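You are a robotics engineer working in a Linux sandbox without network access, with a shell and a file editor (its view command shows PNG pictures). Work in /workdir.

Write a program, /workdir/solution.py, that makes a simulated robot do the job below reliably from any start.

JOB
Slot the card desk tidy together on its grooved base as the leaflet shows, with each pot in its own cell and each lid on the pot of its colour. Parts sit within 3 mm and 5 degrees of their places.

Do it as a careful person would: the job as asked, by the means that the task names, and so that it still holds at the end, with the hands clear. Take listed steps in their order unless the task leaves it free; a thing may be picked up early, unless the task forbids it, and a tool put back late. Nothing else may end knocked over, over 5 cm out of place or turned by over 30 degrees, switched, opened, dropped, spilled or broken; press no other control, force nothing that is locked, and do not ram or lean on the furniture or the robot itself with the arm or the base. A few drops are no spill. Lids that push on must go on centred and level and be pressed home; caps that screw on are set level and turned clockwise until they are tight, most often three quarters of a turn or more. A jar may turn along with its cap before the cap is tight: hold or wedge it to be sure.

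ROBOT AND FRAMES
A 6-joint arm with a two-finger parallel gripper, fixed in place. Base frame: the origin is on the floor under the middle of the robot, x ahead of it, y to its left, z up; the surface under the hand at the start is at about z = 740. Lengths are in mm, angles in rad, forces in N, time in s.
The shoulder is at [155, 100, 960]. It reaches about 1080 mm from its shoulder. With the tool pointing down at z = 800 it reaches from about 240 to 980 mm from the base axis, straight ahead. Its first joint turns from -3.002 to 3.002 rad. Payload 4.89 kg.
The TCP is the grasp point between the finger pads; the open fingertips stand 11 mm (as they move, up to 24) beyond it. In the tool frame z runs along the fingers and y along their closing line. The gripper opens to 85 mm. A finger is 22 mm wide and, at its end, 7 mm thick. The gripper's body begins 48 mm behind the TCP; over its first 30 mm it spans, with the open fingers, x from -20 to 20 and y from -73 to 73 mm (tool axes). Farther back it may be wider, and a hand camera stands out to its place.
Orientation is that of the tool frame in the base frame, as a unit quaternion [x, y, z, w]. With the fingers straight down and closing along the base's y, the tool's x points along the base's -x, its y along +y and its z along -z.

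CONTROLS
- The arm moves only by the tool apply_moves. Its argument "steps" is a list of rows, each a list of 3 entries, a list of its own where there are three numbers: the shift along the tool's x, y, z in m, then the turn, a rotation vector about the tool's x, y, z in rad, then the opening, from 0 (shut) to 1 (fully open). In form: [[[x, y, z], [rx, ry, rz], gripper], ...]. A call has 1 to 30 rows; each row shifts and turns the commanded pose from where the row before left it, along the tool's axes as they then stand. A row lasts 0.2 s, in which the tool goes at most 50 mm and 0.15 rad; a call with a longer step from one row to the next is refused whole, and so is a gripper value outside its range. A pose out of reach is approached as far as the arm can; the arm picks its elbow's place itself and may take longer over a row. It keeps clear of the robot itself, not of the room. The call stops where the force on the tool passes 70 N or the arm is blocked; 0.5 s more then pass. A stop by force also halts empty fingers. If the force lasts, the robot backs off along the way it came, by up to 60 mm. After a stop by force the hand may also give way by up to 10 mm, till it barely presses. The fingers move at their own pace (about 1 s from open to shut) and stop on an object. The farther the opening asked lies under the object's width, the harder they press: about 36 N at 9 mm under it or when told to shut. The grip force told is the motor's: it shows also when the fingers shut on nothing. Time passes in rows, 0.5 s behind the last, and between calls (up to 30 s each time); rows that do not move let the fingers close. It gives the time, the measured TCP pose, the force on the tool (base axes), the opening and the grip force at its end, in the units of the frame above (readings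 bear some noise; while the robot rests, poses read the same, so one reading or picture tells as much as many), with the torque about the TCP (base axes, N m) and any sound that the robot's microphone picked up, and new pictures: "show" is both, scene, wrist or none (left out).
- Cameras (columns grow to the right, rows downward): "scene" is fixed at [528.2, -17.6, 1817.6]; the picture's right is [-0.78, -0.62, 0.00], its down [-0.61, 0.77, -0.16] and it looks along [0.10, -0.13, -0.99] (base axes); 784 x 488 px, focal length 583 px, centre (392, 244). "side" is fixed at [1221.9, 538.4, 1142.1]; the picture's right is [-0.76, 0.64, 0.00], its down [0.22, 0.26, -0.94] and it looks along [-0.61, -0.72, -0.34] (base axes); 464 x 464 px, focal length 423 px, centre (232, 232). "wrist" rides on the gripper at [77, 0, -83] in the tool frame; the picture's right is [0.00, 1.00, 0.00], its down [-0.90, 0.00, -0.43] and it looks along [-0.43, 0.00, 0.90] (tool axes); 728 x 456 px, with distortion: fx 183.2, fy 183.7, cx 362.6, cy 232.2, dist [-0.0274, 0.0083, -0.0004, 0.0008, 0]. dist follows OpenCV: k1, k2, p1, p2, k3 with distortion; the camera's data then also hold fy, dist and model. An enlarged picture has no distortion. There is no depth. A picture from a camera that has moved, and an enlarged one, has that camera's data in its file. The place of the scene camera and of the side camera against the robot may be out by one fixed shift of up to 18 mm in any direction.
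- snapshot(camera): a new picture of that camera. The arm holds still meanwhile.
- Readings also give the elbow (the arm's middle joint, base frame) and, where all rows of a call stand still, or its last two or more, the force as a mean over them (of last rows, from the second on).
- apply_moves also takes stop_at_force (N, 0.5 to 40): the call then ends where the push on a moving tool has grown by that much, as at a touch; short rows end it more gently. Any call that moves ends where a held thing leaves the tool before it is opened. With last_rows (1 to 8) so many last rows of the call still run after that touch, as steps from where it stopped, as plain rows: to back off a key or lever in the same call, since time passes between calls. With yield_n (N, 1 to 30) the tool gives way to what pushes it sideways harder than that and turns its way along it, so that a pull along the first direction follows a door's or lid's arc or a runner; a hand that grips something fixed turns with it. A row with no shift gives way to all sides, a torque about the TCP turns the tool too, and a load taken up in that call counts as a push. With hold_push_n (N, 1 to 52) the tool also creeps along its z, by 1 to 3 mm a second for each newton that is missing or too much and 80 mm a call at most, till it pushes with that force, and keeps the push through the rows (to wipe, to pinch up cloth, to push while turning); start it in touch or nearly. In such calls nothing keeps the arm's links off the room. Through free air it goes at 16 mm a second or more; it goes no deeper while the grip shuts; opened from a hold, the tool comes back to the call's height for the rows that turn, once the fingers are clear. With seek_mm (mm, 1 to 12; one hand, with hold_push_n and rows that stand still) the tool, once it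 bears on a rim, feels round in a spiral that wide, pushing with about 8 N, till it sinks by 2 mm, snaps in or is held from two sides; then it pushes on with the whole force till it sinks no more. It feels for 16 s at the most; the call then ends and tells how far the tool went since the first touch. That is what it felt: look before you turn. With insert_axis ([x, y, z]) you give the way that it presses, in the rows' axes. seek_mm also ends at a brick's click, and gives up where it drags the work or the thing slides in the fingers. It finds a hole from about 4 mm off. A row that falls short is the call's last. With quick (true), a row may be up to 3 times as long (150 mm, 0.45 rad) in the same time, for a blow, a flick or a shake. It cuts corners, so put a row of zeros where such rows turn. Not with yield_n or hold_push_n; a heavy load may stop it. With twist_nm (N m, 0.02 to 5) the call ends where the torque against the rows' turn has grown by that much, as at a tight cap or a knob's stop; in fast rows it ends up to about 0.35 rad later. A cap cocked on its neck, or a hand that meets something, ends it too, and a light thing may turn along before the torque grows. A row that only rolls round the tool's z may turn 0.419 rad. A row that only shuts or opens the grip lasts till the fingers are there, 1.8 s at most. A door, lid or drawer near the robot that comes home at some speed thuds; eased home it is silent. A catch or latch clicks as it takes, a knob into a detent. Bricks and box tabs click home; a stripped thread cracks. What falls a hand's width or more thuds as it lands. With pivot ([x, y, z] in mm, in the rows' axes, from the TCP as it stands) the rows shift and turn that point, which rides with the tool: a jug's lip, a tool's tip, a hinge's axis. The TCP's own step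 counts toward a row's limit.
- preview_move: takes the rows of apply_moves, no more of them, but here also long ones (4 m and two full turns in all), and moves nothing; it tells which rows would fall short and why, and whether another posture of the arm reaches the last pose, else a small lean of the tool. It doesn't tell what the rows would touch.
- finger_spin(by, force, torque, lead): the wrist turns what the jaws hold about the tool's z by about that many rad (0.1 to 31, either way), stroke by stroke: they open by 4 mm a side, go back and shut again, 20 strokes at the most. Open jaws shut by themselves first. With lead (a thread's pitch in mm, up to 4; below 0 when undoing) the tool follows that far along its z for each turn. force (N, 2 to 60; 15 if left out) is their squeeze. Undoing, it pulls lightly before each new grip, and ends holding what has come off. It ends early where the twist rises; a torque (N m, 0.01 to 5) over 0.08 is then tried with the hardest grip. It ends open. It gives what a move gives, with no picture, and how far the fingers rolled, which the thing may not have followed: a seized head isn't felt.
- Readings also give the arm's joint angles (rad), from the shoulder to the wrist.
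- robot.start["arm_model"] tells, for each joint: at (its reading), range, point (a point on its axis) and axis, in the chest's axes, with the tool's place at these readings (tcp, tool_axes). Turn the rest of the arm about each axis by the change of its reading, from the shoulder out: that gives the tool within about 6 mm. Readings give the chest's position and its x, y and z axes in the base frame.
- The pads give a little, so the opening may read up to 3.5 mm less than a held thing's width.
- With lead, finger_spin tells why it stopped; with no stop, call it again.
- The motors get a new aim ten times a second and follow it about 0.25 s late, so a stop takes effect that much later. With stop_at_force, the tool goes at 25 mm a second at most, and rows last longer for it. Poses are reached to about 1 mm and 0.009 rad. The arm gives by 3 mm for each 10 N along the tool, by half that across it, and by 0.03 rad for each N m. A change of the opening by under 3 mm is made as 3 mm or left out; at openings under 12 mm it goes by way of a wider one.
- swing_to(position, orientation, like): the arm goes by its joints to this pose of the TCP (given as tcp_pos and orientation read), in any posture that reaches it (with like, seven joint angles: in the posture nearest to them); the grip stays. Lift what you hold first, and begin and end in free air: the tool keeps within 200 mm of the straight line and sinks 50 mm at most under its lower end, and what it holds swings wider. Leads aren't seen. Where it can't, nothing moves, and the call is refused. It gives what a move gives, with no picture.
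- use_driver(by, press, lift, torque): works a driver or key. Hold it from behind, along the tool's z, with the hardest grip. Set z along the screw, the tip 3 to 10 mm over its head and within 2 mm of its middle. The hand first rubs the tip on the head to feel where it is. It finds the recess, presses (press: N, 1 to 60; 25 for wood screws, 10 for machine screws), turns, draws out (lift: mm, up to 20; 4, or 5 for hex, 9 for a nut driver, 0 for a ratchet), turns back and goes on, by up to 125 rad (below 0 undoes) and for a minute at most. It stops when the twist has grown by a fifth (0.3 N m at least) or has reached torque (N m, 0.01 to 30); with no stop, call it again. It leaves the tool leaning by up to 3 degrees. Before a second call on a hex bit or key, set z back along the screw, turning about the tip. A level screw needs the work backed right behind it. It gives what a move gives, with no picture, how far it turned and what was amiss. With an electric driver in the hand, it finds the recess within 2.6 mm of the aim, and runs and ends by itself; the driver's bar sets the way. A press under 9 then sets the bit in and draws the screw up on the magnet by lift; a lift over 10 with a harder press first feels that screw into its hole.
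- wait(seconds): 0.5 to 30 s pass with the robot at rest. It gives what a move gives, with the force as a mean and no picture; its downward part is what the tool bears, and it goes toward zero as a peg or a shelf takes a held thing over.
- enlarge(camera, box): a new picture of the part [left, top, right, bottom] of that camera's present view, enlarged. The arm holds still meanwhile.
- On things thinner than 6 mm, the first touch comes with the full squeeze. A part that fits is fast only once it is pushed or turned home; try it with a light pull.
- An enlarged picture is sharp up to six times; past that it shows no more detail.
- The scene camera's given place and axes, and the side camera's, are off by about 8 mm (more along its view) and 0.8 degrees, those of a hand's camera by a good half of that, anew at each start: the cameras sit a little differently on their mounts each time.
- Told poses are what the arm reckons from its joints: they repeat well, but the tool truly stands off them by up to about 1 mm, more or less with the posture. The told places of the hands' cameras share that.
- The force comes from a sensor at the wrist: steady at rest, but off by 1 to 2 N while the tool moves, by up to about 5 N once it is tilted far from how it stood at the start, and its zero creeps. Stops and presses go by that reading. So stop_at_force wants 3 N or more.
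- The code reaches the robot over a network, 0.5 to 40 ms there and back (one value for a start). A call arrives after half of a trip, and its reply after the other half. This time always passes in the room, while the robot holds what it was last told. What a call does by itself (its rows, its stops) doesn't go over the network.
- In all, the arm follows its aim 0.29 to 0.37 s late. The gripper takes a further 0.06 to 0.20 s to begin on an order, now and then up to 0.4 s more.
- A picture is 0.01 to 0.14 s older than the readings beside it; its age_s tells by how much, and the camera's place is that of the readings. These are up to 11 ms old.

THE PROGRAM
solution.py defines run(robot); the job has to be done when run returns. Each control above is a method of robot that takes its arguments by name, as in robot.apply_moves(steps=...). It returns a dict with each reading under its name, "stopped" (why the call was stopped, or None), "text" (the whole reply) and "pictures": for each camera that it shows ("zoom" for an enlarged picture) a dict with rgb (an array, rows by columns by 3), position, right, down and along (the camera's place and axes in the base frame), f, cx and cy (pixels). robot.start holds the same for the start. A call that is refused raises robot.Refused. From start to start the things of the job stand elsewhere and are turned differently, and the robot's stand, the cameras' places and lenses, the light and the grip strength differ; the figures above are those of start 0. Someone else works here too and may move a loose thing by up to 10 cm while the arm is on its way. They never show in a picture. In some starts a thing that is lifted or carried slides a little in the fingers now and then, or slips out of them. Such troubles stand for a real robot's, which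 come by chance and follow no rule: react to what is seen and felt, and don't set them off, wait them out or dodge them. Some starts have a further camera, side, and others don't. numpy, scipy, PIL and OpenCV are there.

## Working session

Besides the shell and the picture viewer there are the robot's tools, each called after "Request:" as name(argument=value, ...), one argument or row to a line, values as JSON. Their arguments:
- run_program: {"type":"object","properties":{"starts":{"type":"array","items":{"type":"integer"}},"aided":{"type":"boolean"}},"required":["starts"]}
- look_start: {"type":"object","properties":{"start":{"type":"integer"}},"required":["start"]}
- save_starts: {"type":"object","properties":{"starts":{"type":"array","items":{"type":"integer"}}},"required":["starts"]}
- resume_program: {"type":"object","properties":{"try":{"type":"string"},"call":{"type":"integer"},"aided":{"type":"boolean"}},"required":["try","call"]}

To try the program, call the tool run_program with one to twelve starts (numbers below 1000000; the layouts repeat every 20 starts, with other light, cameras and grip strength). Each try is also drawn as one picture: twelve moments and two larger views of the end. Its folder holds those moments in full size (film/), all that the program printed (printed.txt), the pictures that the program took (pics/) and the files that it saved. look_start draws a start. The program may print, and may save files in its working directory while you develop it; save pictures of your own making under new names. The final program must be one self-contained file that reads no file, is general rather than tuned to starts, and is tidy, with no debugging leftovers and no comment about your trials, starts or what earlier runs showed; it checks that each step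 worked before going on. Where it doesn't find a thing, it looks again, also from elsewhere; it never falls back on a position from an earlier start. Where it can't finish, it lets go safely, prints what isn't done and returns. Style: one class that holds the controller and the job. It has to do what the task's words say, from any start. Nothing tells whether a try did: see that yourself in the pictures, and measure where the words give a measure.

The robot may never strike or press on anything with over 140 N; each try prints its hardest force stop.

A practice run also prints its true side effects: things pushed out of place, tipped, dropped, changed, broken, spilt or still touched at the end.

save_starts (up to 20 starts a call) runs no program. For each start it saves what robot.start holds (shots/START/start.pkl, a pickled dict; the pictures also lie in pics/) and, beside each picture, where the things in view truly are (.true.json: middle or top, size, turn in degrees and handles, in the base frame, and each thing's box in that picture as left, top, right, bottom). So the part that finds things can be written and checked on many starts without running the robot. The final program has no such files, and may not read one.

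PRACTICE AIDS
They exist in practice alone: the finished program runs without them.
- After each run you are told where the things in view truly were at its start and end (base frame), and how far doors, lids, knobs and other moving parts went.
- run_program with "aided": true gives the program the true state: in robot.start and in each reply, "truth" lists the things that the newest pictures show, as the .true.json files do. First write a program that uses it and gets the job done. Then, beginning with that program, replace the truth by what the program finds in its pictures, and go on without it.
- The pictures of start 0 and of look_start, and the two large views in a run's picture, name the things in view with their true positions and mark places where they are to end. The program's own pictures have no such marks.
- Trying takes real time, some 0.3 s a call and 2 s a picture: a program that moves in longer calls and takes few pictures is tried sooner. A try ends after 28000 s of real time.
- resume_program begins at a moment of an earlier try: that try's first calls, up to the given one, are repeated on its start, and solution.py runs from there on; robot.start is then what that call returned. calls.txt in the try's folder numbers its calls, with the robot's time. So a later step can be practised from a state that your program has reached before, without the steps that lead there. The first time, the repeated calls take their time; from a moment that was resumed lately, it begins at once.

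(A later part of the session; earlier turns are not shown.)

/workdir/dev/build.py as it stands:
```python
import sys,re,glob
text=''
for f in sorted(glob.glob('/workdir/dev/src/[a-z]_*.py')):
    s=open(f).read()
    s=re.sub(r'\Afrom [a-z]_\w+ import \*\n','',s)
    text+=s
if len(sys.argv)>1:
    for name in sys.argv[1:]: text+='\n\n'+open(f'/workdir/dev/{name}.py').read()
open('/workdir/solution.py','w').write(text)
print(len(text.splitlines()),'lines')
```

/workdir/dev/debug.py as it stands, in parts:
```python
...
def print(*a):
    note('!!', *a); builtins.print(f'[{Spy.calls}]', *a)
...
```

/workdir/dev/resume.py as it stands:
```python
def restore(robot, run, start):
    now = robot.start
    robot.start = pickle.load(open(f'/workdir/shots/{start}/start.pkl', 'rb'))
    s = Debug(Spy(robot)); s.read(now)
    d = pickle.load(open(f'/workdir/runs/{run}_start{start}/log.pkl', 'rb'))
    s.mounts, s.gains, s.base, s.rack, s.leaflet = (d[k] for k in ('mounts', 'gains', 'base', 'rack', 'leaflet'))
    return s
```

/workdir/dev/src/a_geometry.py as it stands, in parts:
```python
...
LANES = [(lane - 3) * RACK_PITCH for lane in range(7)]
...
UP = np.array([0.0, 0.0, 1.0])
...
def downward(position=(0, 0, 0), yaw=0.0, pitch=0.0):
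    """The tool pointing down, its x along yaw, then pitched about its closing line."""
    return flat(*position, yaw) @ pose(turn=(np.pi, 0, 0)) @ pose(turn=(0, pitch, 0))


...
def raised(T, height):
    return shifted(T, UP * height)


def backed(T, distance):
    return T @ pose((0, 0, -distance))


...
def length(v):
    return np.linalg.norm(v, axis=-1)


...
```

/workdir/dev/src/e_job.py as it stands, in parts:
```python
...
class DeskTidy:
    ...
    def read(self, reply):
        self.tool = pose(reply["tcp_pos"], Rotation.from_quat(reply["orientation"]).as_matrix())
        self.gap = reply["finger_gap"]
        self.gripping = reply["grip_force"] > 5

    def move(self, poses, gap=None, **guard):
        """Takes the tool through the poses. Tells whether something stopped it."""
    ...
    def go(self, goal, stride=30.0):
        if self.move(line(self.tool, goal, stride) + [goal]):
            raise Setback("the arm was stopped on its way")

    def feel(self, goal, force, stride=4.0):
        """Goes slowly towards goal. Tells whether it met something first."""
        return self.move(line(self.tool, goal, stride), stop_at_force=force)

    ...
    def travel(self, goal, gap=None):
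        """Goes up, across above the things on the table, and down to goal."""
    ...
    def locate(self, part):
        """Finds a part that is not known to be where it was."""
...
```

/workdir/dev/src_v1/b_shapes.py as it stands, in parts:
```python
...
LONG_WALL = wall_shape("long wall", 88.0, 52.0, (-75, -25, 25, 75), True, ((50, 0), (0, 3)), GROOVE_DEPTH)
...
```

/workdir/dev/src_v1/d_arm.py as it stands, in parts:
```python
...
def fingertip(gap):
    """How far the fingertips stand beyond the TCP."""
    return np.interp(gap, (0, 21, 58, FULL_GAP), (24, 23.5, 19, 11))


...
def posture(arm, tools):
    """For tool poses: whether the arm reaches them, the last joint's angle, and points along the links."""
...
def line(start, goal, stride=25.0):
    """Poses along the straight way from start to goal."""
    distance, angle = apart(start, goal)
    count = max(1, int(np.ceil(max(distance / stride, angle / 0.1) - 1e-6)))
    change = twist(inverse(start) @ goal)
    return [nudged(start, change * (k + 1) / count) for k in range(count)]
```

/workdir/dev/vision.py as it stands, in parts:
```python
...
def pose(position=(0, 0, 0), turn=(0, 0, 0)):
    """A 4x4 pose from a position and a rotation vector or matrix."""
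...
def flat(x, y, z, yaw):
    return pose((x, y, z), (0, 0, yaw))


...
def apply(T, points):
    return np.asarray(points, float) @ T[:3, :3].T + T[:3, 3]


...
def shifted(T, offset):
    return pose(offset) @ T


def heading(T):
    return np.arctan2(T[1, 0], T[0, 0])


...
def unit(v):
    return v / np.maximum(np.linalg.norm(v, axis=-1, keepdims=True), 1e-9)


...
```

```bash
cd /workdir; sed -n 43,64p runs/028_start0/calls.txt; ls runs/028_start0 runs/028_start0/film; cat dev/src/b_arm.py | sed -n 1,99p
```

```text
43 77.4 s apply_moves
44 79.3 s apply_moves
45 80.6 s apply_moves
46 80.6 s enlarge
47 82.5 s apply_moves
48 82.6 s enlarge
49 86.6 s apply_moves
50 86.6 s enlarge
51 90.2 s apply_moves
52 90.2 s enlarge
53 92.6 s apply_moves
54 92.6 s enlarge
55 121.8 s apply_moves
56 124.4 s apply_moves
57 128.9 s apply_moves
58 134.4 s apply_moves
59 136.3 s apply_moves
60 137.9 s apply_moves
61 139.8 s apply_moves
62 139.8 s enlarge
63 141.7 s apply_moves
64 143.4 s apply_moves
runs/028_start0:
calls.txt
film
film.png
log.txt
pics
printed.txt
solution.py

runs/028_start0/film:
00_0s.png
01_22s.png
02_47s.png
03_71s.png
04_90s.png
05_147s.png
06_200s.png
07_263s.png
08_333s.png
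09_397s.png
10_528s.png
11_610s.png
from a_geometry import *


# ---------------------------------------------------------------- hand and arm

CAMERA = pose((77, 0, -83), np.array([[0, 1, 0], [-0.9023, 0, -0.431], [-0.431, 0, 0.9023]]).T)
HOUSING = [box(20, 38, (-49, -78)), box(30, 50, (-78, -103)), box(38, 38, (-103, -200)),
           box((-55, -30), 17, (-85, -121))]
CAMERA_BOXES = [box((62, 98), 14, (-84, -118)), box((38, 70), 10, (-102, -136))]
LEAST_BEARING = -1.82  # Turned farther to the right, the forearm meets the robot's own stand.


def fingertip(gap):
    """How far the fingertips stand beyond the TCP."""
    return np.interp(gap, (0, 21, 58, FULL_GAP), (24, 23.5, 19, 11))


def finger_boxes(gap):
    tip, face, elbow = fingertip(gap), gap / 2, np.interp(gap, (0, 21, FULL_GAP), (62, 66, 75))
    boxes = []
    for side in (-1, 1):
        boxes += [box(11, (side * face, side * (face + 7)), (tip, tip - 38)),
                  box(7.5, (side * face, side * (face + 13.5)), (tip - 6, tip - 42)),
                  box(17.5, (side * face, side * min(face + 32, elbow)), (tip - 39, tip - 52)),
                  box(17.5, (side * 4, side * min(face + 44, elbow)), (tip - 52, -55)),
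                  box(19, (side * 4, side * elbow), (-52, -92))]
    return boxes


def hand_boxes(gap):
    return finger_boxes(gap) + HOUSING + CAMERA_BOXES


def measure_arm(start):
    """The arm's link lengths and joint ranges, from the robot's own model of it."""
    model = start["arm_model"]
    points, axes, tcp = np.array(model["point"]), np.array(model["axis"]), np.array(model["tcp"])
    foot, shoulder, _, elbow, wrist, knuckle, _ = points
    across, forward = axes[1], -axes[5]
    centre = knuckle + forward * ((tcp - knuckle) @ forward)
    upper, fore = length(np.cross([elbow - shoulder, wrist - elbow], across))
    return Record(foot=foot + start["chest position"], upper=upper, fore=fore, aside=(centre - foot) @ across,
                  link=length(centre - knuckle), hand=length(tcp - centre), offset=(knuckle - wrist) @ across,
                  most_roll=model["range"][6][1] - 0.06)


def wrist_axes(arm, positions, pointing):
    """The wrist's centre, the shoulder's axis and the fifth joint's axis for TCPs and tool z axes."""
    centre = positions - arm.hand * pointing
    x, y = (centre - arm.foot)[:, :2].T
    bearing = np.arctan2(y, x) - np.arcsin(np.minimum(arm.aside / np.hypot(x, y), 1))
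    across = np.column_stack([-np.sin(bearing), np.cos(bearing), 0 * bearing])
    return centre, across, unit(np.cross(across, pointing))


def posture(arm, tools):
    """For tool poses: whether the arm reaches them, the last joint's angle, and points along the links."""
    pointing, sideways = tools[:, :3, 2], tools[:, :3, 0]
    centre, across, fifth = wrist_axes(arm, tools[:, :3, 3], pointing)
    knuckle = centre + arm.link * fifth
    span = knuckle - arm.aside * across - arm.foot
    far = length(span)
    along = (far ** 2 + arm.upper ** 2 - arm.fore ** 2) / (2 * far)
    rise = np.sqrt(np.maximum(arm.upper ** 2 - along ** 2, 0))
    elbow = arm.foot + unit(span) * along[:, None] + np.cross(unit(span), across) * rise[:, None]
    wrist = knuckle - arm.offset * across
    roll = np.arctan2((np.cross(fifth, sideways) * pointing).sum(1), (fifth * sideways).sum(1))
    reached = ((far < arm.upper + arm.fore - 12) & (far > 150) & (np.abs(roll) < arm.most_roll)
               & (np.arctan2(-across[:, 0], across[:, 1]) > LEAST_BEARING)
               & (np.abs((across * pointing).sum(1)) < 0.9) & (length((centre - arm.foot)[:, :2]) > arm.aside + 70))
    links = [centre, knuckle] + [wrist + t * (elbow - wrist) for t in np.linspace(0, 1, 5)]
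    return Record(reached=reached, roll=roll, links=np.stack(links, axis=1))


def swing(arm, start, goal, fineness=1):
    """Poses from start to goal, round the arm's foot and without passing the last joint's stop."""
    rolls = posture(arm, np.array([start, goal])).roll
    ends = np.array([start[:3, 3], goal[:3, 3]]) - arm.foot
    bearings = np.unwrap(np.arctan2(ends[:, 1], ends[:, 0]))
    t = np.linspace(0, 1, 1001)[:, None]
    blend = np.hstack([1 - t, t])
    radius, bearing, roll = blend @ length(ends[:, :2]), blend @ bearings, (blend @ rolls)[:, None]
    positions = arm.foot + np.column_stack([radius * np.cos(bearing), radius * np.sin(bearing), blend @ ends[:, 2]])
    pointing = unit(blend @ np.array([start[:3, 2], goal[:3, 2]]))
    fifth = wrist_axes(arm, positions, pointing)[2]
    sideways = np.cos(roll) * fifth + np.sin(roll) * np.cross(pointing, fifth)
    axes = np.stack([sideways, np.cross(pointing, sideways), pointing], axis=-1)
    turned = Rotation.from_matrix(axes[:-1].transpose(0, 2, 1) @ axes[1:]).magnitude()
    rows = np.cumsum(np.maximum(length(np.diff(positions, axis=0)) / 44, turned / 0.13)) * fineness
    chosen = np.searchsorted(rows, np.linspace(0, rows[-1], int(rows[-1]) + 2)[1:]) + 1
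    return [pose(positions[k], axes[k]) for k in chosen]


def line(start, goal, stride=25.0):
    """Poses along the straight way from start to goal."""
    distance, angle = apart(start, goal)
    count = max(1, int(np.ceil(max(distance / stride, angle / 0.1) - 1e-6)))
    change = twist(inverse(start) @ goal)
    return [nudged(start, change * (k + 1) / count) for k in range(count)]
```

```bash
cd /workdir; cat dev/src/c_shapes.py
```

```text
from b_arm import *


# ---------------------------------------------------------------- shapes of the things

def edge_model(edges, boxes, spacing):
    """Points along edges given as (start, end, face normal, face normal, bright side), and solid boxes."""
    rows = []
    for start, end, first, second, bright in edges:
        start, end = np.array(start, float), np.array(end, float)
        margin = min(1 / length(end - start), 1 / 3)
        for t in np.linspace(margin, 1 - margin, max(2, int(length(end - start) / spacing))):
            rows.append([start + t * (end - start), unit(end - start), first, second, bright])
    points, along, first, second, bright = np.array(rows, float).transpose(1, 0, 2)
    return Record(points=points, along=along, first=first, second=second, bright=bright, boxes=boxes)


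def joined(pieces):
    """One edge model from pieces given as (pose, edge model)."""
    ways = {name: np.concatenate([getattr(model, name) @ T[:3, :3].T for T, model in pieces])
            for name in ("along", "first", "second", "bright")}
    return Record(points=np.concatenate([apply(T, model.points) for T, model in pieces]),
                  boxes=[b for T, model in pieces for b in placed(T, model.boxes)], **ways)


def loop(points, face, lit=0):
    """The edges of a level polygon, anticlockwise; lit is 1 where its inside is the brighter side."""
    points = np.array(points, float)
    outs = np.cross(unit(np.roll(points, -1, 0) - points), UP)
    return [(start, end, face, out, -lit * out) for start, end, out in zip(points, np.roll(points, -1, 0), outs)]


def ring(half_x, half_y, z, face=UP, lit=0, y=0.0):
    return loop([(-half_x, y - half_y, z), (half_x, y - half_y, z),
                 (half_x, y + half_y, z), (-half_x, y + half_y, z)], face, lit)


def base_edges():
    """The label, the grooves and the rim. The origin is the middle of the top; the label lies towards -y."""
    grooves = [ring(GROOVE_LENGTH / 2, GROOVE_WIDTH / 2, 0, lit=-1, y=y) for y in (-PITCH, 0, PITCH)]
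    rim = ring(92, 72.5, 0)[::2] + ring(99.5, 65, 0)[1::2]
    return ring(30, 4, 0, lit=1, y=-65), sum(grooves, []), rim


def grip(tips, width, cost, deeper=0.0, round=False):
    """A way to hold a part, by the pose of the fingertips in its frame. Across a wide span the squeeze is light.

    deeper is how much farther the fingers may go, unless they touch what the part lies on.
    """
    return Record(pose=backed(tips, fingertip(width)), width=width, gap=width + 12, cost=cost, deeper=deeper,
                  squeeze=width - 2 if width > 20 else 0.0, round=round)


def rests(hull, turn, cost, slotted=False):
    """Ways to set a part down on the rack, in a lane or on the rails, for a new hold.

    The cost tells how far that leaves it from a good hold.
    """
    points = apply(pose(turn=turn), corners(hull))
    middle = (points.min(0) + points.max(0)) / 2
    stance = pose(-np.array([*middle[:2], points[:, 2].min()]), turn)
    spots = (product(LANES, [0], (0, 180)) if slotted else
             product(np.array(LANES[1:]) - RACK_PITCH / 2, [RAIL_HEIGHT], range(0, 360, 30)))
    return [Record(pose=flat(x, y, z, np.radians(yaw)) @ stance, cost=cost + abs(x) / 25, slotted=slotted)
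            for (y, z, yaw), x in product(spots, (0, -25, 25))]


def fit_of(entry, caught, press, stride):
    """How a part goes into an opening: how deep, under which height it is sure to be in, with what force,
    and in which steps along its x and y the opening is felt for."""
    return Record(entry=entry, caught=caught, press=press, stride=np.array(stride))


def shape(kind, model, marks, hull, sides, grips, rests, seat, play, coloured=None):
    """What is known of a kind of part. Its origin is the middle of its underside.

    marks are edges that stand out from above, sides is the order of its symmetry, and play is how far off
    it may be from where it is expected.
    """
    rng = np.random.default_rng(0)
    body = [apply(middle, rng.uniform(-1, 1, (int(np.prod(half) / 25) + 1, 3)) * np.maximum(half - 1.2, 0))
            for middle, half in coloured or model.boxes]
    bounds = middle, half = box(*np.column_stack([corners(model.boxes).min(0), corners(model.boxes).max(0)]))
    halo = apply(middle, np.array(list(product(np.linspace(-1, 1, 5), repeat=3))) * (half + 7) * (half > CARD))
    turns = [flat(0, 0, 0, 2 * np.pi * k / sides) for k in range(sides)]
    grips = [g for g in grips if clearance(g.pose[None], hand_boxes(g.gap), model.boxes)[0] > 1]
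    hub = (coloured or [bounds])[0][0][:3, 3]
    return Record(kind=kind, model=model, hull=corners(hull), body=np.concatenate(body), bounds=bounds, half=half,
                  halo=np.unique(halo[distances(halo, [bounds])[:, 0] > 5], axis=0), turns=turns, seat=seat,
                  play=np.array(play), thin=half[1] < CARD, hub=hub, marks=edge_model(marks, [], 20.0),
                  grips=[replaced(g, pose=turn @ g.pose) for turn in turns for g in grips],
                  rests=[replaced(rest, pose=rest.pose @ turn) for turn in turns for rest in rests])


def spanning_grips(points, leans, beyond):
    """Grips across a pot or a lid's plate, the fingertips a little beyond one of the points."""
    return [grip(backed(downward(point, yaw, pitch), -beyond), POT, 6.0)
            for point, yaw, pitch in product(points, (0, np.pi), np.radians(leans))]


def wall_model(half, height, slots, slots_up):
    """A slotted wall that runs along x; the mouths of its slots are chamfered."""
    gap, depth, wide, high = 1.9, 21.0, 2.3, 4.5
    ends = [-half] + [slot + side * gap for slot in slots for side in (-1, 1)] + [half]
    spine, root, waist, mouth = np.abs(height * slots_up - np.array([height, depth, high, 0]))
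    outline, boxes = [(-half, spine)], [box(half, CARD / 2, (spine, root))]
    for left, right in zip(ends[::2], ends[1::2]):
        outline += [(left, root)] * (left != -half)
        outline += [(left, waist), (left + wide, mouth), (right - wide, mouth), (right, waist)]
        outline += [(right, root)] * (right != half)
        boxes.append(box((left, right), CARD / 2, (spine, waist)))
        boxes.append(box((left + wide, right - wide), CARD / 2, (root, mouth)))
    points = np.insert(np.array(outline + [(half, spine)]), 1, 0.0, axis=1)
    across = np.array([0.0, 1.0, 0.0])
    normals = np.cross(unit(np.roll(points, -1, 0) - points), across) * (1 if slots_up else -1)
    edges = []
    for i, (point, following) in enumerate(zip(points, np.roll(points, -1, 0))):
        edges.append((point - across * CARD / 2, point + across * CARD / 2, normals[i - 1], normals[i], 0 * UP))
        for face in (across, -across):
            edges.append((point + face * CARD / 2, following + face * CARD / 2, face, normals[i], 0 * UP))
    return edge_model(edges, boxes, 3.0)


def wall_shape(kind, half, height, slots, slots_up, holds, seat):
    """A wall is pinched by its faces, best between two slots with the camera towards its nearer end.

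    One that lies flat is taken across its height and stood on end in the rack, where it can be pinched.
    """
    hull, grips = [box(half, CARD / 2, (0, height))], []
    overturned, lying = pose((0, 0, height), (np.pi, 0, 0)), pose((0, 0, height / 2), (-np.pi / 2, 0, 0))
    for (x, dear), yaw, pitch in product(holds + ((half - 8, 5),), (0, np.pi), np.radians(range(-50, 51, 10))):
        for pads, shallow in ((31, 0), (40, 1), (height + 3, 4)):
            tips = backed(downward((x, 0, pads + 5 * abs(np.sin(pitch))), yaw, pitch), -14)
            cost = dear + (yaw > 0 and x > 0) * 2.5 + abs(pitch) * 3.5 + shallow
            grips += [grip(tips, CARD, cost), grip(overturned @ tips, CARD, cost)]
    solid = [x for x in (0, 14, 25, 38, 50, 62, half - 5.5) if x < half - 5 and min(abs(x - s) for s in slots) > 7]
    for x, side, yaw, pitch in product(solid, (-1, 1), (0, np.pi), np.radians((0, -30, 30, -40, 40))):
        tips = downward((side * x, 0, 0.7), yaw, pitch) @ pose((11 * np.sign(pitch), 0, 0))
        grips.append(grip(lying @ tips, height, 8 + abs(x - 45) / 15 + abs(pitch) * 3, deeper=3.5))
    stands = rests(hull, (0, 0, 0), 0, True) + rests(hull, (0, np.pi / 2, 0), 4, True)
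    return shape(kind, wall_model(half, height, slots, slots_up), ring(half, 2, height, lit=1), hull, 2, grips,
                 stands + rests(hull, (np.pi / 2, 0, 0), 12), seat, (2, 1, 1, 0.04, 0.01, 0.01))


def pot_shape(height):
    """An open square pot, pinched by one of its sides."""
    outer, inner = POT / 2, POT / 2 - CARD
    mouth = ring(inner, inner, height, lit=-1)
    edges = ring(outer, outer, height) + mouth + ring(outer, outer, 0, -UP)
    boxes = [box(outer, outer, (0, CARD))]
    for side in (-1, 1):
        boxes.append(box((side * inner, side * outer), outer, (0, height)))
        boxes.append(box(outer, (side * inner, side * outer), (0, height)))
        edges += [((side * outer, other * outer, 0), (side * outer, other * outer, height),
                   (side, 0, 0), (0, other, 0), 0 * UP) for other in (-1, 1)]
    rim = (0, outer - CARD / 2, height)
    grips = [grip(backed(downward(rim, yaw, np.radians(side * lean)), -depth), CARD, lean / 15)
             for lean, depth in ((0, min(height - 45.5, 24.0)), (25, 15.0), (45, 13.0))
             for side in ((-1, 1) if lean else (1,)) for yaw in (0, np.pi)]
    grips += spanning_grips([(0, 0, z) for z in (20, height / 2, height - 20)], range(0, 360, 45), 6)
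    hull = [box(outer, outer, (0, height))]
    stands = rests(hull, (0, 0, 0), 0) + rests(hull, (0, np.pi / 2, 0), 8)
    return shape("pot", edge_model(edges, boxes, 2.5), mouth, hull, 4, grips, stands,
                 fit_of(42.0, 35.0, 6.0, (1.3, 1.3)), (2, 2, 1.5, 0.03, 0.03, 0.04))


def turned_edges(profile, sides=16):
    """The facet edges of a round body; profile lists (radius, height) from its foot to its top."""
    profile = np.array(profile, float)
    normals = unit(np.diff(profile, axis=0)[:, ::-1] * (1, -1))
    step = 2 * np.pi / sides

    def spun(pair, k):
        return np.array([pair[0] * np.cos(k * step), pair[0] * np.sin(k * step), pair[1]])

    edges = [(spun(point, k - 0.5), spun(point, k + 0.5), spun(below, k), spun(above, k), 0 * UP)
             for point, below, above in zip(profile[1:], normals, normals[1:]) for k in range(sides)]
    return edges + [(spun(low, k), spun(high, k), spun(normal, k - 0.5), spun(normal, k + 0.5), 0 * UP)
                    for low, high, normal in zip(profile, profile[1:], normals) if normal[0] > 0.9
                    for k in range(sides)]


def lid_shape():
    """A plate with a plug under it, held by its round knob."""
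    outer, plug, top, knob, height = POT / 2, 18.75, PLUG + CARD, 7.85, 26.0
    edges = ring(outer, outer, top) + ring(outer, outer, PLUG, -UP) + ring(plug, plug, 0.3, -UP)
    edges += turned_edges([(5, 13), (7.1, 13.8), (knob, 15.7), (knob, 23.3), (7.1, 25.2), (5, height), (0, height)])
    card = [box(outer, outer, (PLUG, top)), box(plug, plug, (0, PLUG))]
    model = edge_model(edges, card + [box(5.3, 5.3, (top, height - 0.5))], 2.5)
    grips = [grip(downward((0, 0, top + 2.5 + 11 * abs(np.sin(pitch))), yaw, pitch), 2 * knob, yaw + 8 * abs(pitch),
                  round=True) for yaw, pitch in product((0, np.pi / 4), np.radians((0, -25, 25, -45, 45)))]
    grips += spanning_grips([(0, 0, PLUG + 1)], range(70, 291, 10), 4)
    stands = [rest for lean, cost in ((0, 0), (25, 2), (45, 5), (132, 12))
              for rest in rests(model.boxes, (0, np.radians(lean), 0), cost)]
    return shape("lid", model, ring(7, 7, height, lit=1), card, 4, grips, stands, fit_of(PLUG, 3.5, 8.0, (1.0, 1.0)),
                 (2, 2, 2, 0.05, 0.05, 0.04), coloured=card[:1])


BASE = edge_model(sum(base_edges(), []), [box(100, 73, (TABLE_Z - BASE_Z, 0))], 3.0)
BASE.marks = edge_model(base_edges()[0] * 3 + base_edges()[1], [], 20.0)

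# The rack's origin is the middle of its board's top. The short walls stand in the four lanes towards -y.
RAILS = [y + side * 4.5 for y in LANES for side in (-1, 1)]
RACK_RIM = ring(99, 119, 0, lit=1)
RACK = edge_model(RACK_RIM + [edge for y in RAILS for edge in ring(RAIL_REACH, 2.5, RAIL_HEIGHT, y=y)],
                  [box(99, 119.5, (TABLE_Z - BOARD_Z, 0))]
                  + [box(RAIL_REACH, (y - 2.5, y + 2.5), (0, RAIL_HEIGHT)) for y in RAILS], 3.0)
RACK.marks = edge_model(RACK_RIM, [], 20.0)

# The leaflet's origin is the middle of its lower edge; it leans back towards +y.
SHEET = pose(turn=(np.radians(60), 0, 0))
LEAFLET_BOXES = placed(SHEET, [box(210, (0, 297), 2)]) + [box(210, (60, 200), (0, 100))]

SLIT = fit_of(GROOVE_DEPTH, 4.0, 4.0, (0.0, 0.7))
LONG_WALL = wall_shape("long wall", 88.0, 52.0, (-75, -25, 25, 75), True, ((50, 0), (0, 3)), SLIT)
SHORT_WALL = wall_shape("short wall", 63.0, 42.0, (-50, 0, 50), False, ((25, 0),), fit_of(42.0, 36.5, 6.0, (3.0, 2.0)))
LOW_POT, LID = pot_shape(58.0), lid_shape()
KNOB = np.array(list(product((-2, 2), (-2, 2), (19, 22))))
RACKED = [SHORT_WALL] * 4 + [LONG_WALL] * 3


def centre(part):
    return apply(part.pose, part.form.bounds[0][:3, 3])


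def standing(form, T):
    """A pose and its play. If it is nearly level on one of the known surfaces, it is made exactly so."""
    level = min(LEVELS, key=lambda z: abs(z - T[2, 3]))
    if T[2, 2] < 0.995 or abs(level - T[2, 3]) > 3:
        return T, form.play
    return flat(*T[:2, 3], level, heading(T)), form.play * (1, 1, 0.2, 1 if form.thin else 0.2, 0.2, 1)


def leaflet_steps():
    """The places to fill, in the leaflet's order: (name, shape, colour, pose on the base)."""
    back, front = PITCH / 2, -PITCH / 2
    steps = [(f"{name} long wall", LONG_WALL, "grey", flat(0, y, -GROOVE_DEPTH))
             for name, y in (("back", PITCH), ("middle", 0), ("front", -PITCH))]
    steps += [(f"short wall {k + 1}", SHORT_WALL, "grey", flat((k - 1.5) * PITCH, 0, 0, np.pi / 2)) for k in range(4)]
    pots = {"blue": (LOW_POT, PITCH, back), "orange": (pot_shape(78.0), 0, back),
            "teal": (pot_shape(92.0), -PITCH, back), "green": (LOW_POT, PITCH, front),
            "yellow": (LOW_POT, 0, front), "red": (LOW_POT, -PITCH, front)}
    steps += [(f"{colour} pot", form, colour, flat(x, y, 0)) for colour, (form, x, y) in pots.items()]
    steps += [(f"{colour} lid", LID, colour, flat(*pots[colour][1:], LID_Z - BASE_Z))
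              for colour in ("green", "yellow", "red", "blue")]
    return steps
```

```bash
cd /workdir; cat dev/src/a_geometry.py | sed -n 1,165p
```

```text
"""Slots the card desk tidy together on its grooved base, in the order of its leaflet.

Lengths are in mm and angles in rad. A pose is a 4x4 matrix; a box is (pose of its middle, half sizes).
"""
from contextlib import suppress
from itertools import permutations, product
from types import SimpleNamespace as Record

import cv2
import numpy as np
from scipy.spatial.transform import Rotation

TABLE_Z, BOARD_Z, BASE_Z = 740.0, 749.0, 758.0
CARD = 3.0
PITCH = 50.0
GROOVE_LENGTH, GROOVE_WIDTH, GROOVE_DEPTH = 178.0, 4.0, 10.0
RACK_PITCH, RAIL_HEIGHT, RAIL_REACH = 34.0, 12.0, 58.0
LANES = [(lane - 3) * RACK_PITCH for lane in range(7)]
POT = 45.0
PLUG, LID_Z = 6.0, 810.0
LEVELS = [TABLE_Z, BASE_Z - GROOVE_DEPTH, BOARD_Z, BASE_Z, BOARD_Z + RAIL_HEIGHT, LID_Z]
FULL_GAP = 85.0
UP = np.array([0.0, 0.0, 1.0])

# Hue from, hue to (degrees), least and most saturation.
COLOURS = {"red": (-20, 8.5, 0.42, 1), "orange": (9, 29, 0.52, 1), "yellow": (35, 60, 0.47, 1),
           "green": (85, 160, 0.25, 1), "teal": (163, 199, 0.33, 1), "blue": (216, 245, 0.33, 1),
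           "grey": (0, 360, 0, 0.16)}
PAINTS = [colour for colour in COLOURS if colour != "grey"]
BASE_TINT = np.array([1.0, 0.787, 0.6])


# ---------------------------------------------------------------- geometry

def replaced(record, **changes):
    return Record(**{**vars(record), **changes})


def column(records, name):
    return np.array([getattr(record, name) for record in records])


def pose(position=(0, 0, 0), turn=(0, 0, 0)):
    """A pose from a position and a rotation vector or matrix."""
    T = np.eye(4)
    turn = np.asarray(turn, float)
    T[:3, :3] = turn if turn.ndim == 2 else cv2.Rodrigues(turn)[0]
    T[:3, 3] = position
    return T


def flat(x, y, z, yaw=0.0):
    return pose((x, y, z), (0, 0, yaw))


def downward(position=(0, 0, 0), yaw=0.0, pitch=0.0):
    """The tool pointing down, its x along yaw, then pitched about its closing line."""
    return flat(*position, yaw) @ pose(turn=(np.pi, 0, 0)) @ pose(turn=(0, pitch, 0))


def inverse(T):
    return pose(-T[:3, :3].T @ T[:3, 3], T[:3, :3].T)


def apply(T, points):
    return np.asarray(points, float) @ T[:3, :3].T + T[:3, 3]


def twist(T):
    """Position and rotation vector of a pose, as six numbers."""
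    return np.concatenate([T[:3, 3], Rotation.from_matrix(T[:3, :3]).as_rotvec()])


def nudged(T, step):
    return T @ pose(step[:3], step[3:])


def shifted(T, offset):
    return pose(offset) @ T


def raised(T, height):
    return shifted(T, UP * height)


def backed(T, distance):
    return T @ pose((0, 0, -distance))


def heading(T):
    return np.arctan2(T[..., 1, 0], T[..., 0, 0])


def wrap(angle):
    return (angle + np.pi) % (2 * np.pi) - np.pi


def length(v):
    return np.linalg.norm(v, axis=-1)


def unit(v):
    return v / np.maximum(length(v), 1e-9)[..., None]


def apart(A, B):
    """The distance and the angle between two poses."""
    change = twist(inverse(A) @ B)
    return length(change[:3]), length(change[3:])


def box(x, y, z):
    """A box from its three spans; a single number stands for a span to both sides."""
    spans = np.sort([(-span, span) if np.isscalar(span) else span for span in (x, y, z)]).astype(float)
    return pose(spans.mean(1)), (spans[:, 1] - spans[:, 0]) / 2


def placed(T, boxes):
    return [(T @ middle, half) for middle, half in boxes]


def corners(boxes):
    signs = np.array(list(product((-1, 1), repeat=3)))
    return np.concatenate([apply(middle, signs * half) for middle, half in boxes])


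def hidden(eyes, points, boxes, shrink=0.25):
    """Which points a box hides from the eye, or from their eyes."""
    out = np.zeros(len(points), bool)
    for middle, half in boxes:
        back = inverse(middle)
        start = apply(back, points)
        way = apply(back, eyes) - start
        way[np.abs(way) < 1e-9] = 1e-9
        low, high = (shrink - half - start) / way, (half - shrink - start) / way
        enter, leave = np.minimum(low, high).max(1), np.maximum(low, high).min(1)
        out |= (enter < leave) & (leave > 0) & (enter < 1)
    return out


def distances(points, boxes):
    """How far each point lies from each box."""
    middles, halves = (np.array(entries) for entries in zip(*boxes))
    local = np.einsum("mji,...mj->...mi", middles[:, :3, :3], points[..., None, :] - middles[:, :3, 3])
    return length(np.maximum(np.abs(local) - halves, 0))


def clearance(frames, boxes, others, enough=25.0):
    """For each of the frames, the least room between the boxes that ride with it and the others."""
    room = np.full(len(frames), enough)
    if not (len(frames) and boxes and others):
        return room
    mine = (frames[:, None] @ np.array([middle for middle, _ in boxes])).reshape(-1, 4, 4)
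    sizes = np.tile([half for _, half in boxes], (len(frames), 1))
    i, j = np.nonzero(distances(mine[:, :3, 3], others) - length(sizes)[:, None] < enough)
    theirs, halves = (np.array(entries)[j] for entries in zip(*others))
    edges = mine[i, :3, :3].transpose(0, 2, 1) @ theirs[:, :3, :3]
    offset = np.einsum("pji,pj->pi", theirs[:, :3, :3], mine[i, :3, 3] - theirs[:, :3, 3])
    crossed = np.cross(np.eye(3)[:, None], edges[:, None]).reshape(-1, 9, 3)
    axes = np.concatenate([np.broadcast_to(np.eye(3), edges.shape), edges, crossed], axis=1)
    gaps = (np.abs(axes @ offset[..., None]) - np.abs(axes) @ halves[..., None]
            - np.abs(axes @ edges.transpose(0, 2, 1)) @ sizes[i, :, None])[..., 0]
    gaps = np.where(length(axes) > 1e-3, gaps / np.maximum(length(axes), 1e-3), -np.inf)
    np.minimum.at(room, i // len(boxes), gaps.max(1))
    return room
```

View /workdir/runs/028_start0/film/05_147s.png

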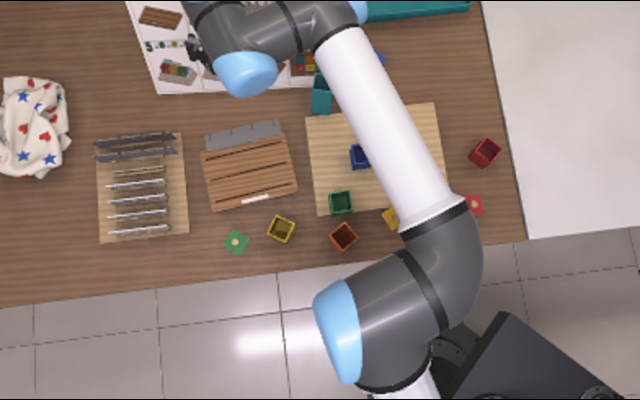

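```bash
cd /workdir; cat > dev/exp6.py <<'EOF'
CASES = {0: ('back long wall', (860, -179, 752)), 3: ('short wall 1', (706, 122, 747))}
def run(robot):
    start = int(open('/workdir/dev/case.txt').read())
    s = restore(robot, '027', start); name, spot = CASES[start]
    for part, y in zip(sorted(s.parts[:7], key=lambda wall: wall.form is LONG_WALL), LANES):
        part.pose, part.sure = s.rack @ flat(0, y, 0), True
    for part in s.parts:
        if part.name == name: break
        part.pose, part.seated = s.base @ part.place, True
    part.pose, part.sure, part.spot = None, False, np.array(spot, float)
    def truth():
        r = s.robot.snapshot(camera='wrist')
        t = r.get('truth'); t = t.get('things') if isinstance(t, dict) else t
        return [(x['name'], x.get('centre'), x.get('tilt')) for x in t if 'wall' in x['name'] and length(np.array(x['centre']) - spot) < 110]
    try:
        s.setbacks = 1
        for variant in range(5):
            s.locate(part)
            hub = apply(part.pose, part.form.hub); face = part.pose[:3, 1] * np.sign(part.pose[2, 1])
            along = part.pose[:3, 0]; down = unit(np.cross(face, np.cross(face, UP))) if face[2] < 0.99 else s.base[:3, 1]
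            up_slope, way, push = [(0, down, 8), (14, down, 5), (10, along, 5), (0, down, 5), (0, along, 5)][variant]
            point = hub - up_slope * down
            builtins.print('variant', variant, 'hub', hub, 'face', face, 'down', down)
            tools = np.array([backed(downward(point + 2 * UP, heading(part.pose) + k * np.pi), fingertip(0)) for k in (0, 1)])
            tool = tools[np.argmin(np.abs(posture(s.arm, tools).roll))]
            s.travel(raised(tool, 25), 0.0)
            builtins.print(' before', truth())
            s.feel(raised(tool, -5), 3, 2.5)
            builtins.print(' touch', s.tool[:3, 3] - tool[:3, 3], s.robot.last['force'])
            s.move([s.tool] * 4, hold_push_n=push)
            builtins.print(' push', s.tool[:3, 3] - tool[:3, 3], s.robot.last['force'])
            for k in range(2):
                s.move(line(s.tool, shifted(s.tool, 9 * way), 1.5), hold_push_n=push)
                builtins.print(' drag', s.tool[:3, 3] - tool[:3, 3], s.robot.last['force'], s.robot.last['stopped'])
            builtins.print(s.robot.last['text'][:300])
            s.go(raised(s.tool, 30), 10.0)
            builtins.print(' after', truth())
            part.sure = False
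    except Exception: traceback.print_exc(file=__import__('sys').stdout)
EOF
echo 0 > dev/case.txt; python3 dev/build.py debug resume exp6
```

```text
1885 lines
```

Request:
resume_program(
  try="027_start0",
  call=43,
  aided=true,
)

```text
start 0: the program ran to its end; ended at 337 s after 109 calls; force stops 0; side effects: none; picture: runs/029_start0/film.png
truly, at the start (base frame, mm): grooved base middle [794.0, -120.0, 749.0], turned -128.0 degrees; long card wall middle [989.0, 32.0, 775.0], turned -135.0 degrees; long card wall middle [1013.0, 8.0, 775.0], turned -135.0 degrees; long card wall middle [1037.0, -16.0, 775.0], turned -135.0 degrees; short card wall middle [893.0, 128.0, 770.0], turned -135.0 degrees; short card wall middle [917.0, 104.0, 770.0], turned -135.0 degrees; short card wall middle [941.0, 80.0, 770.0], turned -135.0 degrees; short card wall middle [965.0, 56.0, 770.0], turned -135.0 degrees; teal card pot middle [765.0, -357.0, 790.0], turned -61.0 degrees; orange card pot middle [533.0, -127.0, 779.0], turned -12.0 degrees; blue card pot middle [610.0, -299.0, 778.0], turned -134.0 degrees; blue card lid middle [734.0, -515.0, 753.0], turned 92.0 degrees; red card pot middle [396.0, -479.0, 769.0], turned -3.0 degrees; red card lid middle [347.0, -370.0, 753.0], turned 134.0 degrees; yellow card pot middle [650.0, -61.0, 769.0], turned -167.0 degrees; yellow card lid middle [469.0, -239.0, 757.0], turned -17.0 degrees
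truly, at the end (base frame, mm): grooved base middle [794.0, -120.0, 749.0], turned -128.0 degrees; long card wall middle [861.0, -177.0, 752.0], turned -128.0 degrees; long card wall middle [1013.0, 8.0, 775.0], turned -135.0 degrees; long card wall middle [1037.0, -16.0, 775.0], turned -135.0 degrees; short card wall middle [893.0, 128.0, 770.0], turned -135.0 degrees; short card wall middle [917.0, 104.0, 770.0], turned -135.0 degrees; short card wall middle [941.0, 80.0, 770.0], turned -135.0 degrees; short card wall middle [965.0, 56.0, 770.0], turned -135.0 degrees; teal card pot middle [765.0, -357.0, 790.0], turned -61.0 degrees; orange card pot middle [533.0, -127.0, 779.0], turned -12.0 degrees; blue card pot middle [610.0, -299.0, 778.0], turned -134.0 degrees; blue card lid middle [734.0, -515.0, 753.0], turned 92.0 degrees; red card pot middle [396.0, -479.0, 769.0], turned -3.0 degrees; red card lid middle [347.0, -370.0, 753.0], turned 134.0 degrees; yellow card pot middle [650.0, -61.0, 769.0], turned -167.0 degrees; yellow card lid middle [469.0, -239.0, 757.0], turned -17.0 degrees
.93] [-0.3, 0.8, 2.3] None
 drag [ 12.94 -10.32  -6.63] [-0.6, -0.4, 2.5] None
clock: 179.2
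tcp_pos: [862.9, -182.2, 777.9]
orientation: [-0.442, 0.897, 0.003, -0.001]
force: [-0.6, -0.4, 2.5]
ft_torque: [0.07, -0.02, -0.01]
finger_gap: 0.0
grip_force: 28.8
joint angles: [-0.387, 1.005, 0.0, 1.007, 2.009, 1.567, -1.302]
elbow: [395.0, -128.9, 1187.9]
joints allow a turn about 
 after [('long card wall', [860.0, -179.0, 752.0], 114)]
variant 2 hub [ 860.18 -179.91  752.98] face [ 0.33 -0.26  0.91] down [ 0.72 -0.56 -0.42]
 before [('long card wall', [860.0, -179.0, 752.0], 114)]
 touch [ 0.   -0.16  0.45] [0.9, 0.0, 0.4]
 push [ 0.4  -0.36 -0.15] [-0.4, 0.3, 5.3]
 drag [ 5.6   5.54 -0.85] [-0.4, -3.2, 4.5] None
 drag [11.   12.24 -0.85] [-0.9, -3.9, 3.7] None
clock: 232.1
tcp_pos: [864.0, -162.1, 782.3]
orientation: [-0.44, 0.898, -0.004, 0.001]
force: [-0.9, -3.9, 3.7]
ft_torque: [0.02, -0.11, 0.01]
finger_gap: 0.0
grip_force: 28.9
joint angles: [-0.363, 0.988, 0.0, 1.031, 2.025, 1.574, -1.272]
elbow: [393.8, -119.0, 1193.9]
joints allow a turn about th
 after [('long card wall', [860.0, -179.0, 752.0], 114)]
variant 3 hub [ 860.53 -179.66  752.83] face [ 0.33 -0.26  0.91] down [ 0.72 -0.56 -0.42]
 before [('long card wall', [860.0, -179.0, 752.0], 114)]
 touch [-0.03  0.66  0.87] [0.6, -0.2, 0.6]
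 push [0.47 0.46 0.07] [1.7, -1.3, 3.9]
 drag [ 6.07 -3.84 -2.83] [0.2, 0.6, 2.3] None
 drag [13.37 -9.24 -7.03] [-0.2, 0.2, 2.1] None
clock: 284.6
tcp_pos: [873.9, -188.9, 771.8]
orientation: [-0.442, 0.897, -0.001, 0.0]
force: [-0.2, 0.2, 2.1]
ft_torque: [-0.05, 0.03, 0.01]
finger_gap: 0.0
grip_force: 26.6
joint angles: [-0.389, 1.042, 0.0, 0.951, 1.995, 1.571, -1.306]
elbow: [402.0, -133.0, 1173.9]
joints allow a turn about the 
 after [('long card wall', [860.0, -179.0, 752.0], 114)]
variant 4 hub [ 860.6  -179.74  752.35] face [ 0.33 -0.26  0.91] down [ 0.72 -0.56 -0.42]
 before [('long card wall', [860.0, -179.0, 752.0], 114)]
 touch [-0.2  -0.16  1.15] [0.6, -0.4, 0.6]
 push [-0.1  -0.36  0.35] [1.2, -1.6, 4.7]
 drag [5.5  5.54 0.15] [-1.0, -3.5, 4.2] None
 drag [10.6  12.94  0.25] [-0.6, -3.7, 3.9] None
clock: 335.8
tcp_pos: [871.2, -166.8, 778.6]
orientation: [-0.439, 0.898, -0.003, 0.0]
force: [-0.6, -3.7, 3.9]
ft_torque: [0.02, 0.01, 0.02]
finger_gap: 0.0
grip_force: 28.5
joint angles: [-0.365, 1.014, 0.0, 0.99, 2.007, 1.576, -1.274]
elbow: [400.1, -122.1, 1184.0]
joints allow a turn about the t
 after [('long card wall', [861.0, -177.0, 752.0], 115)]
```

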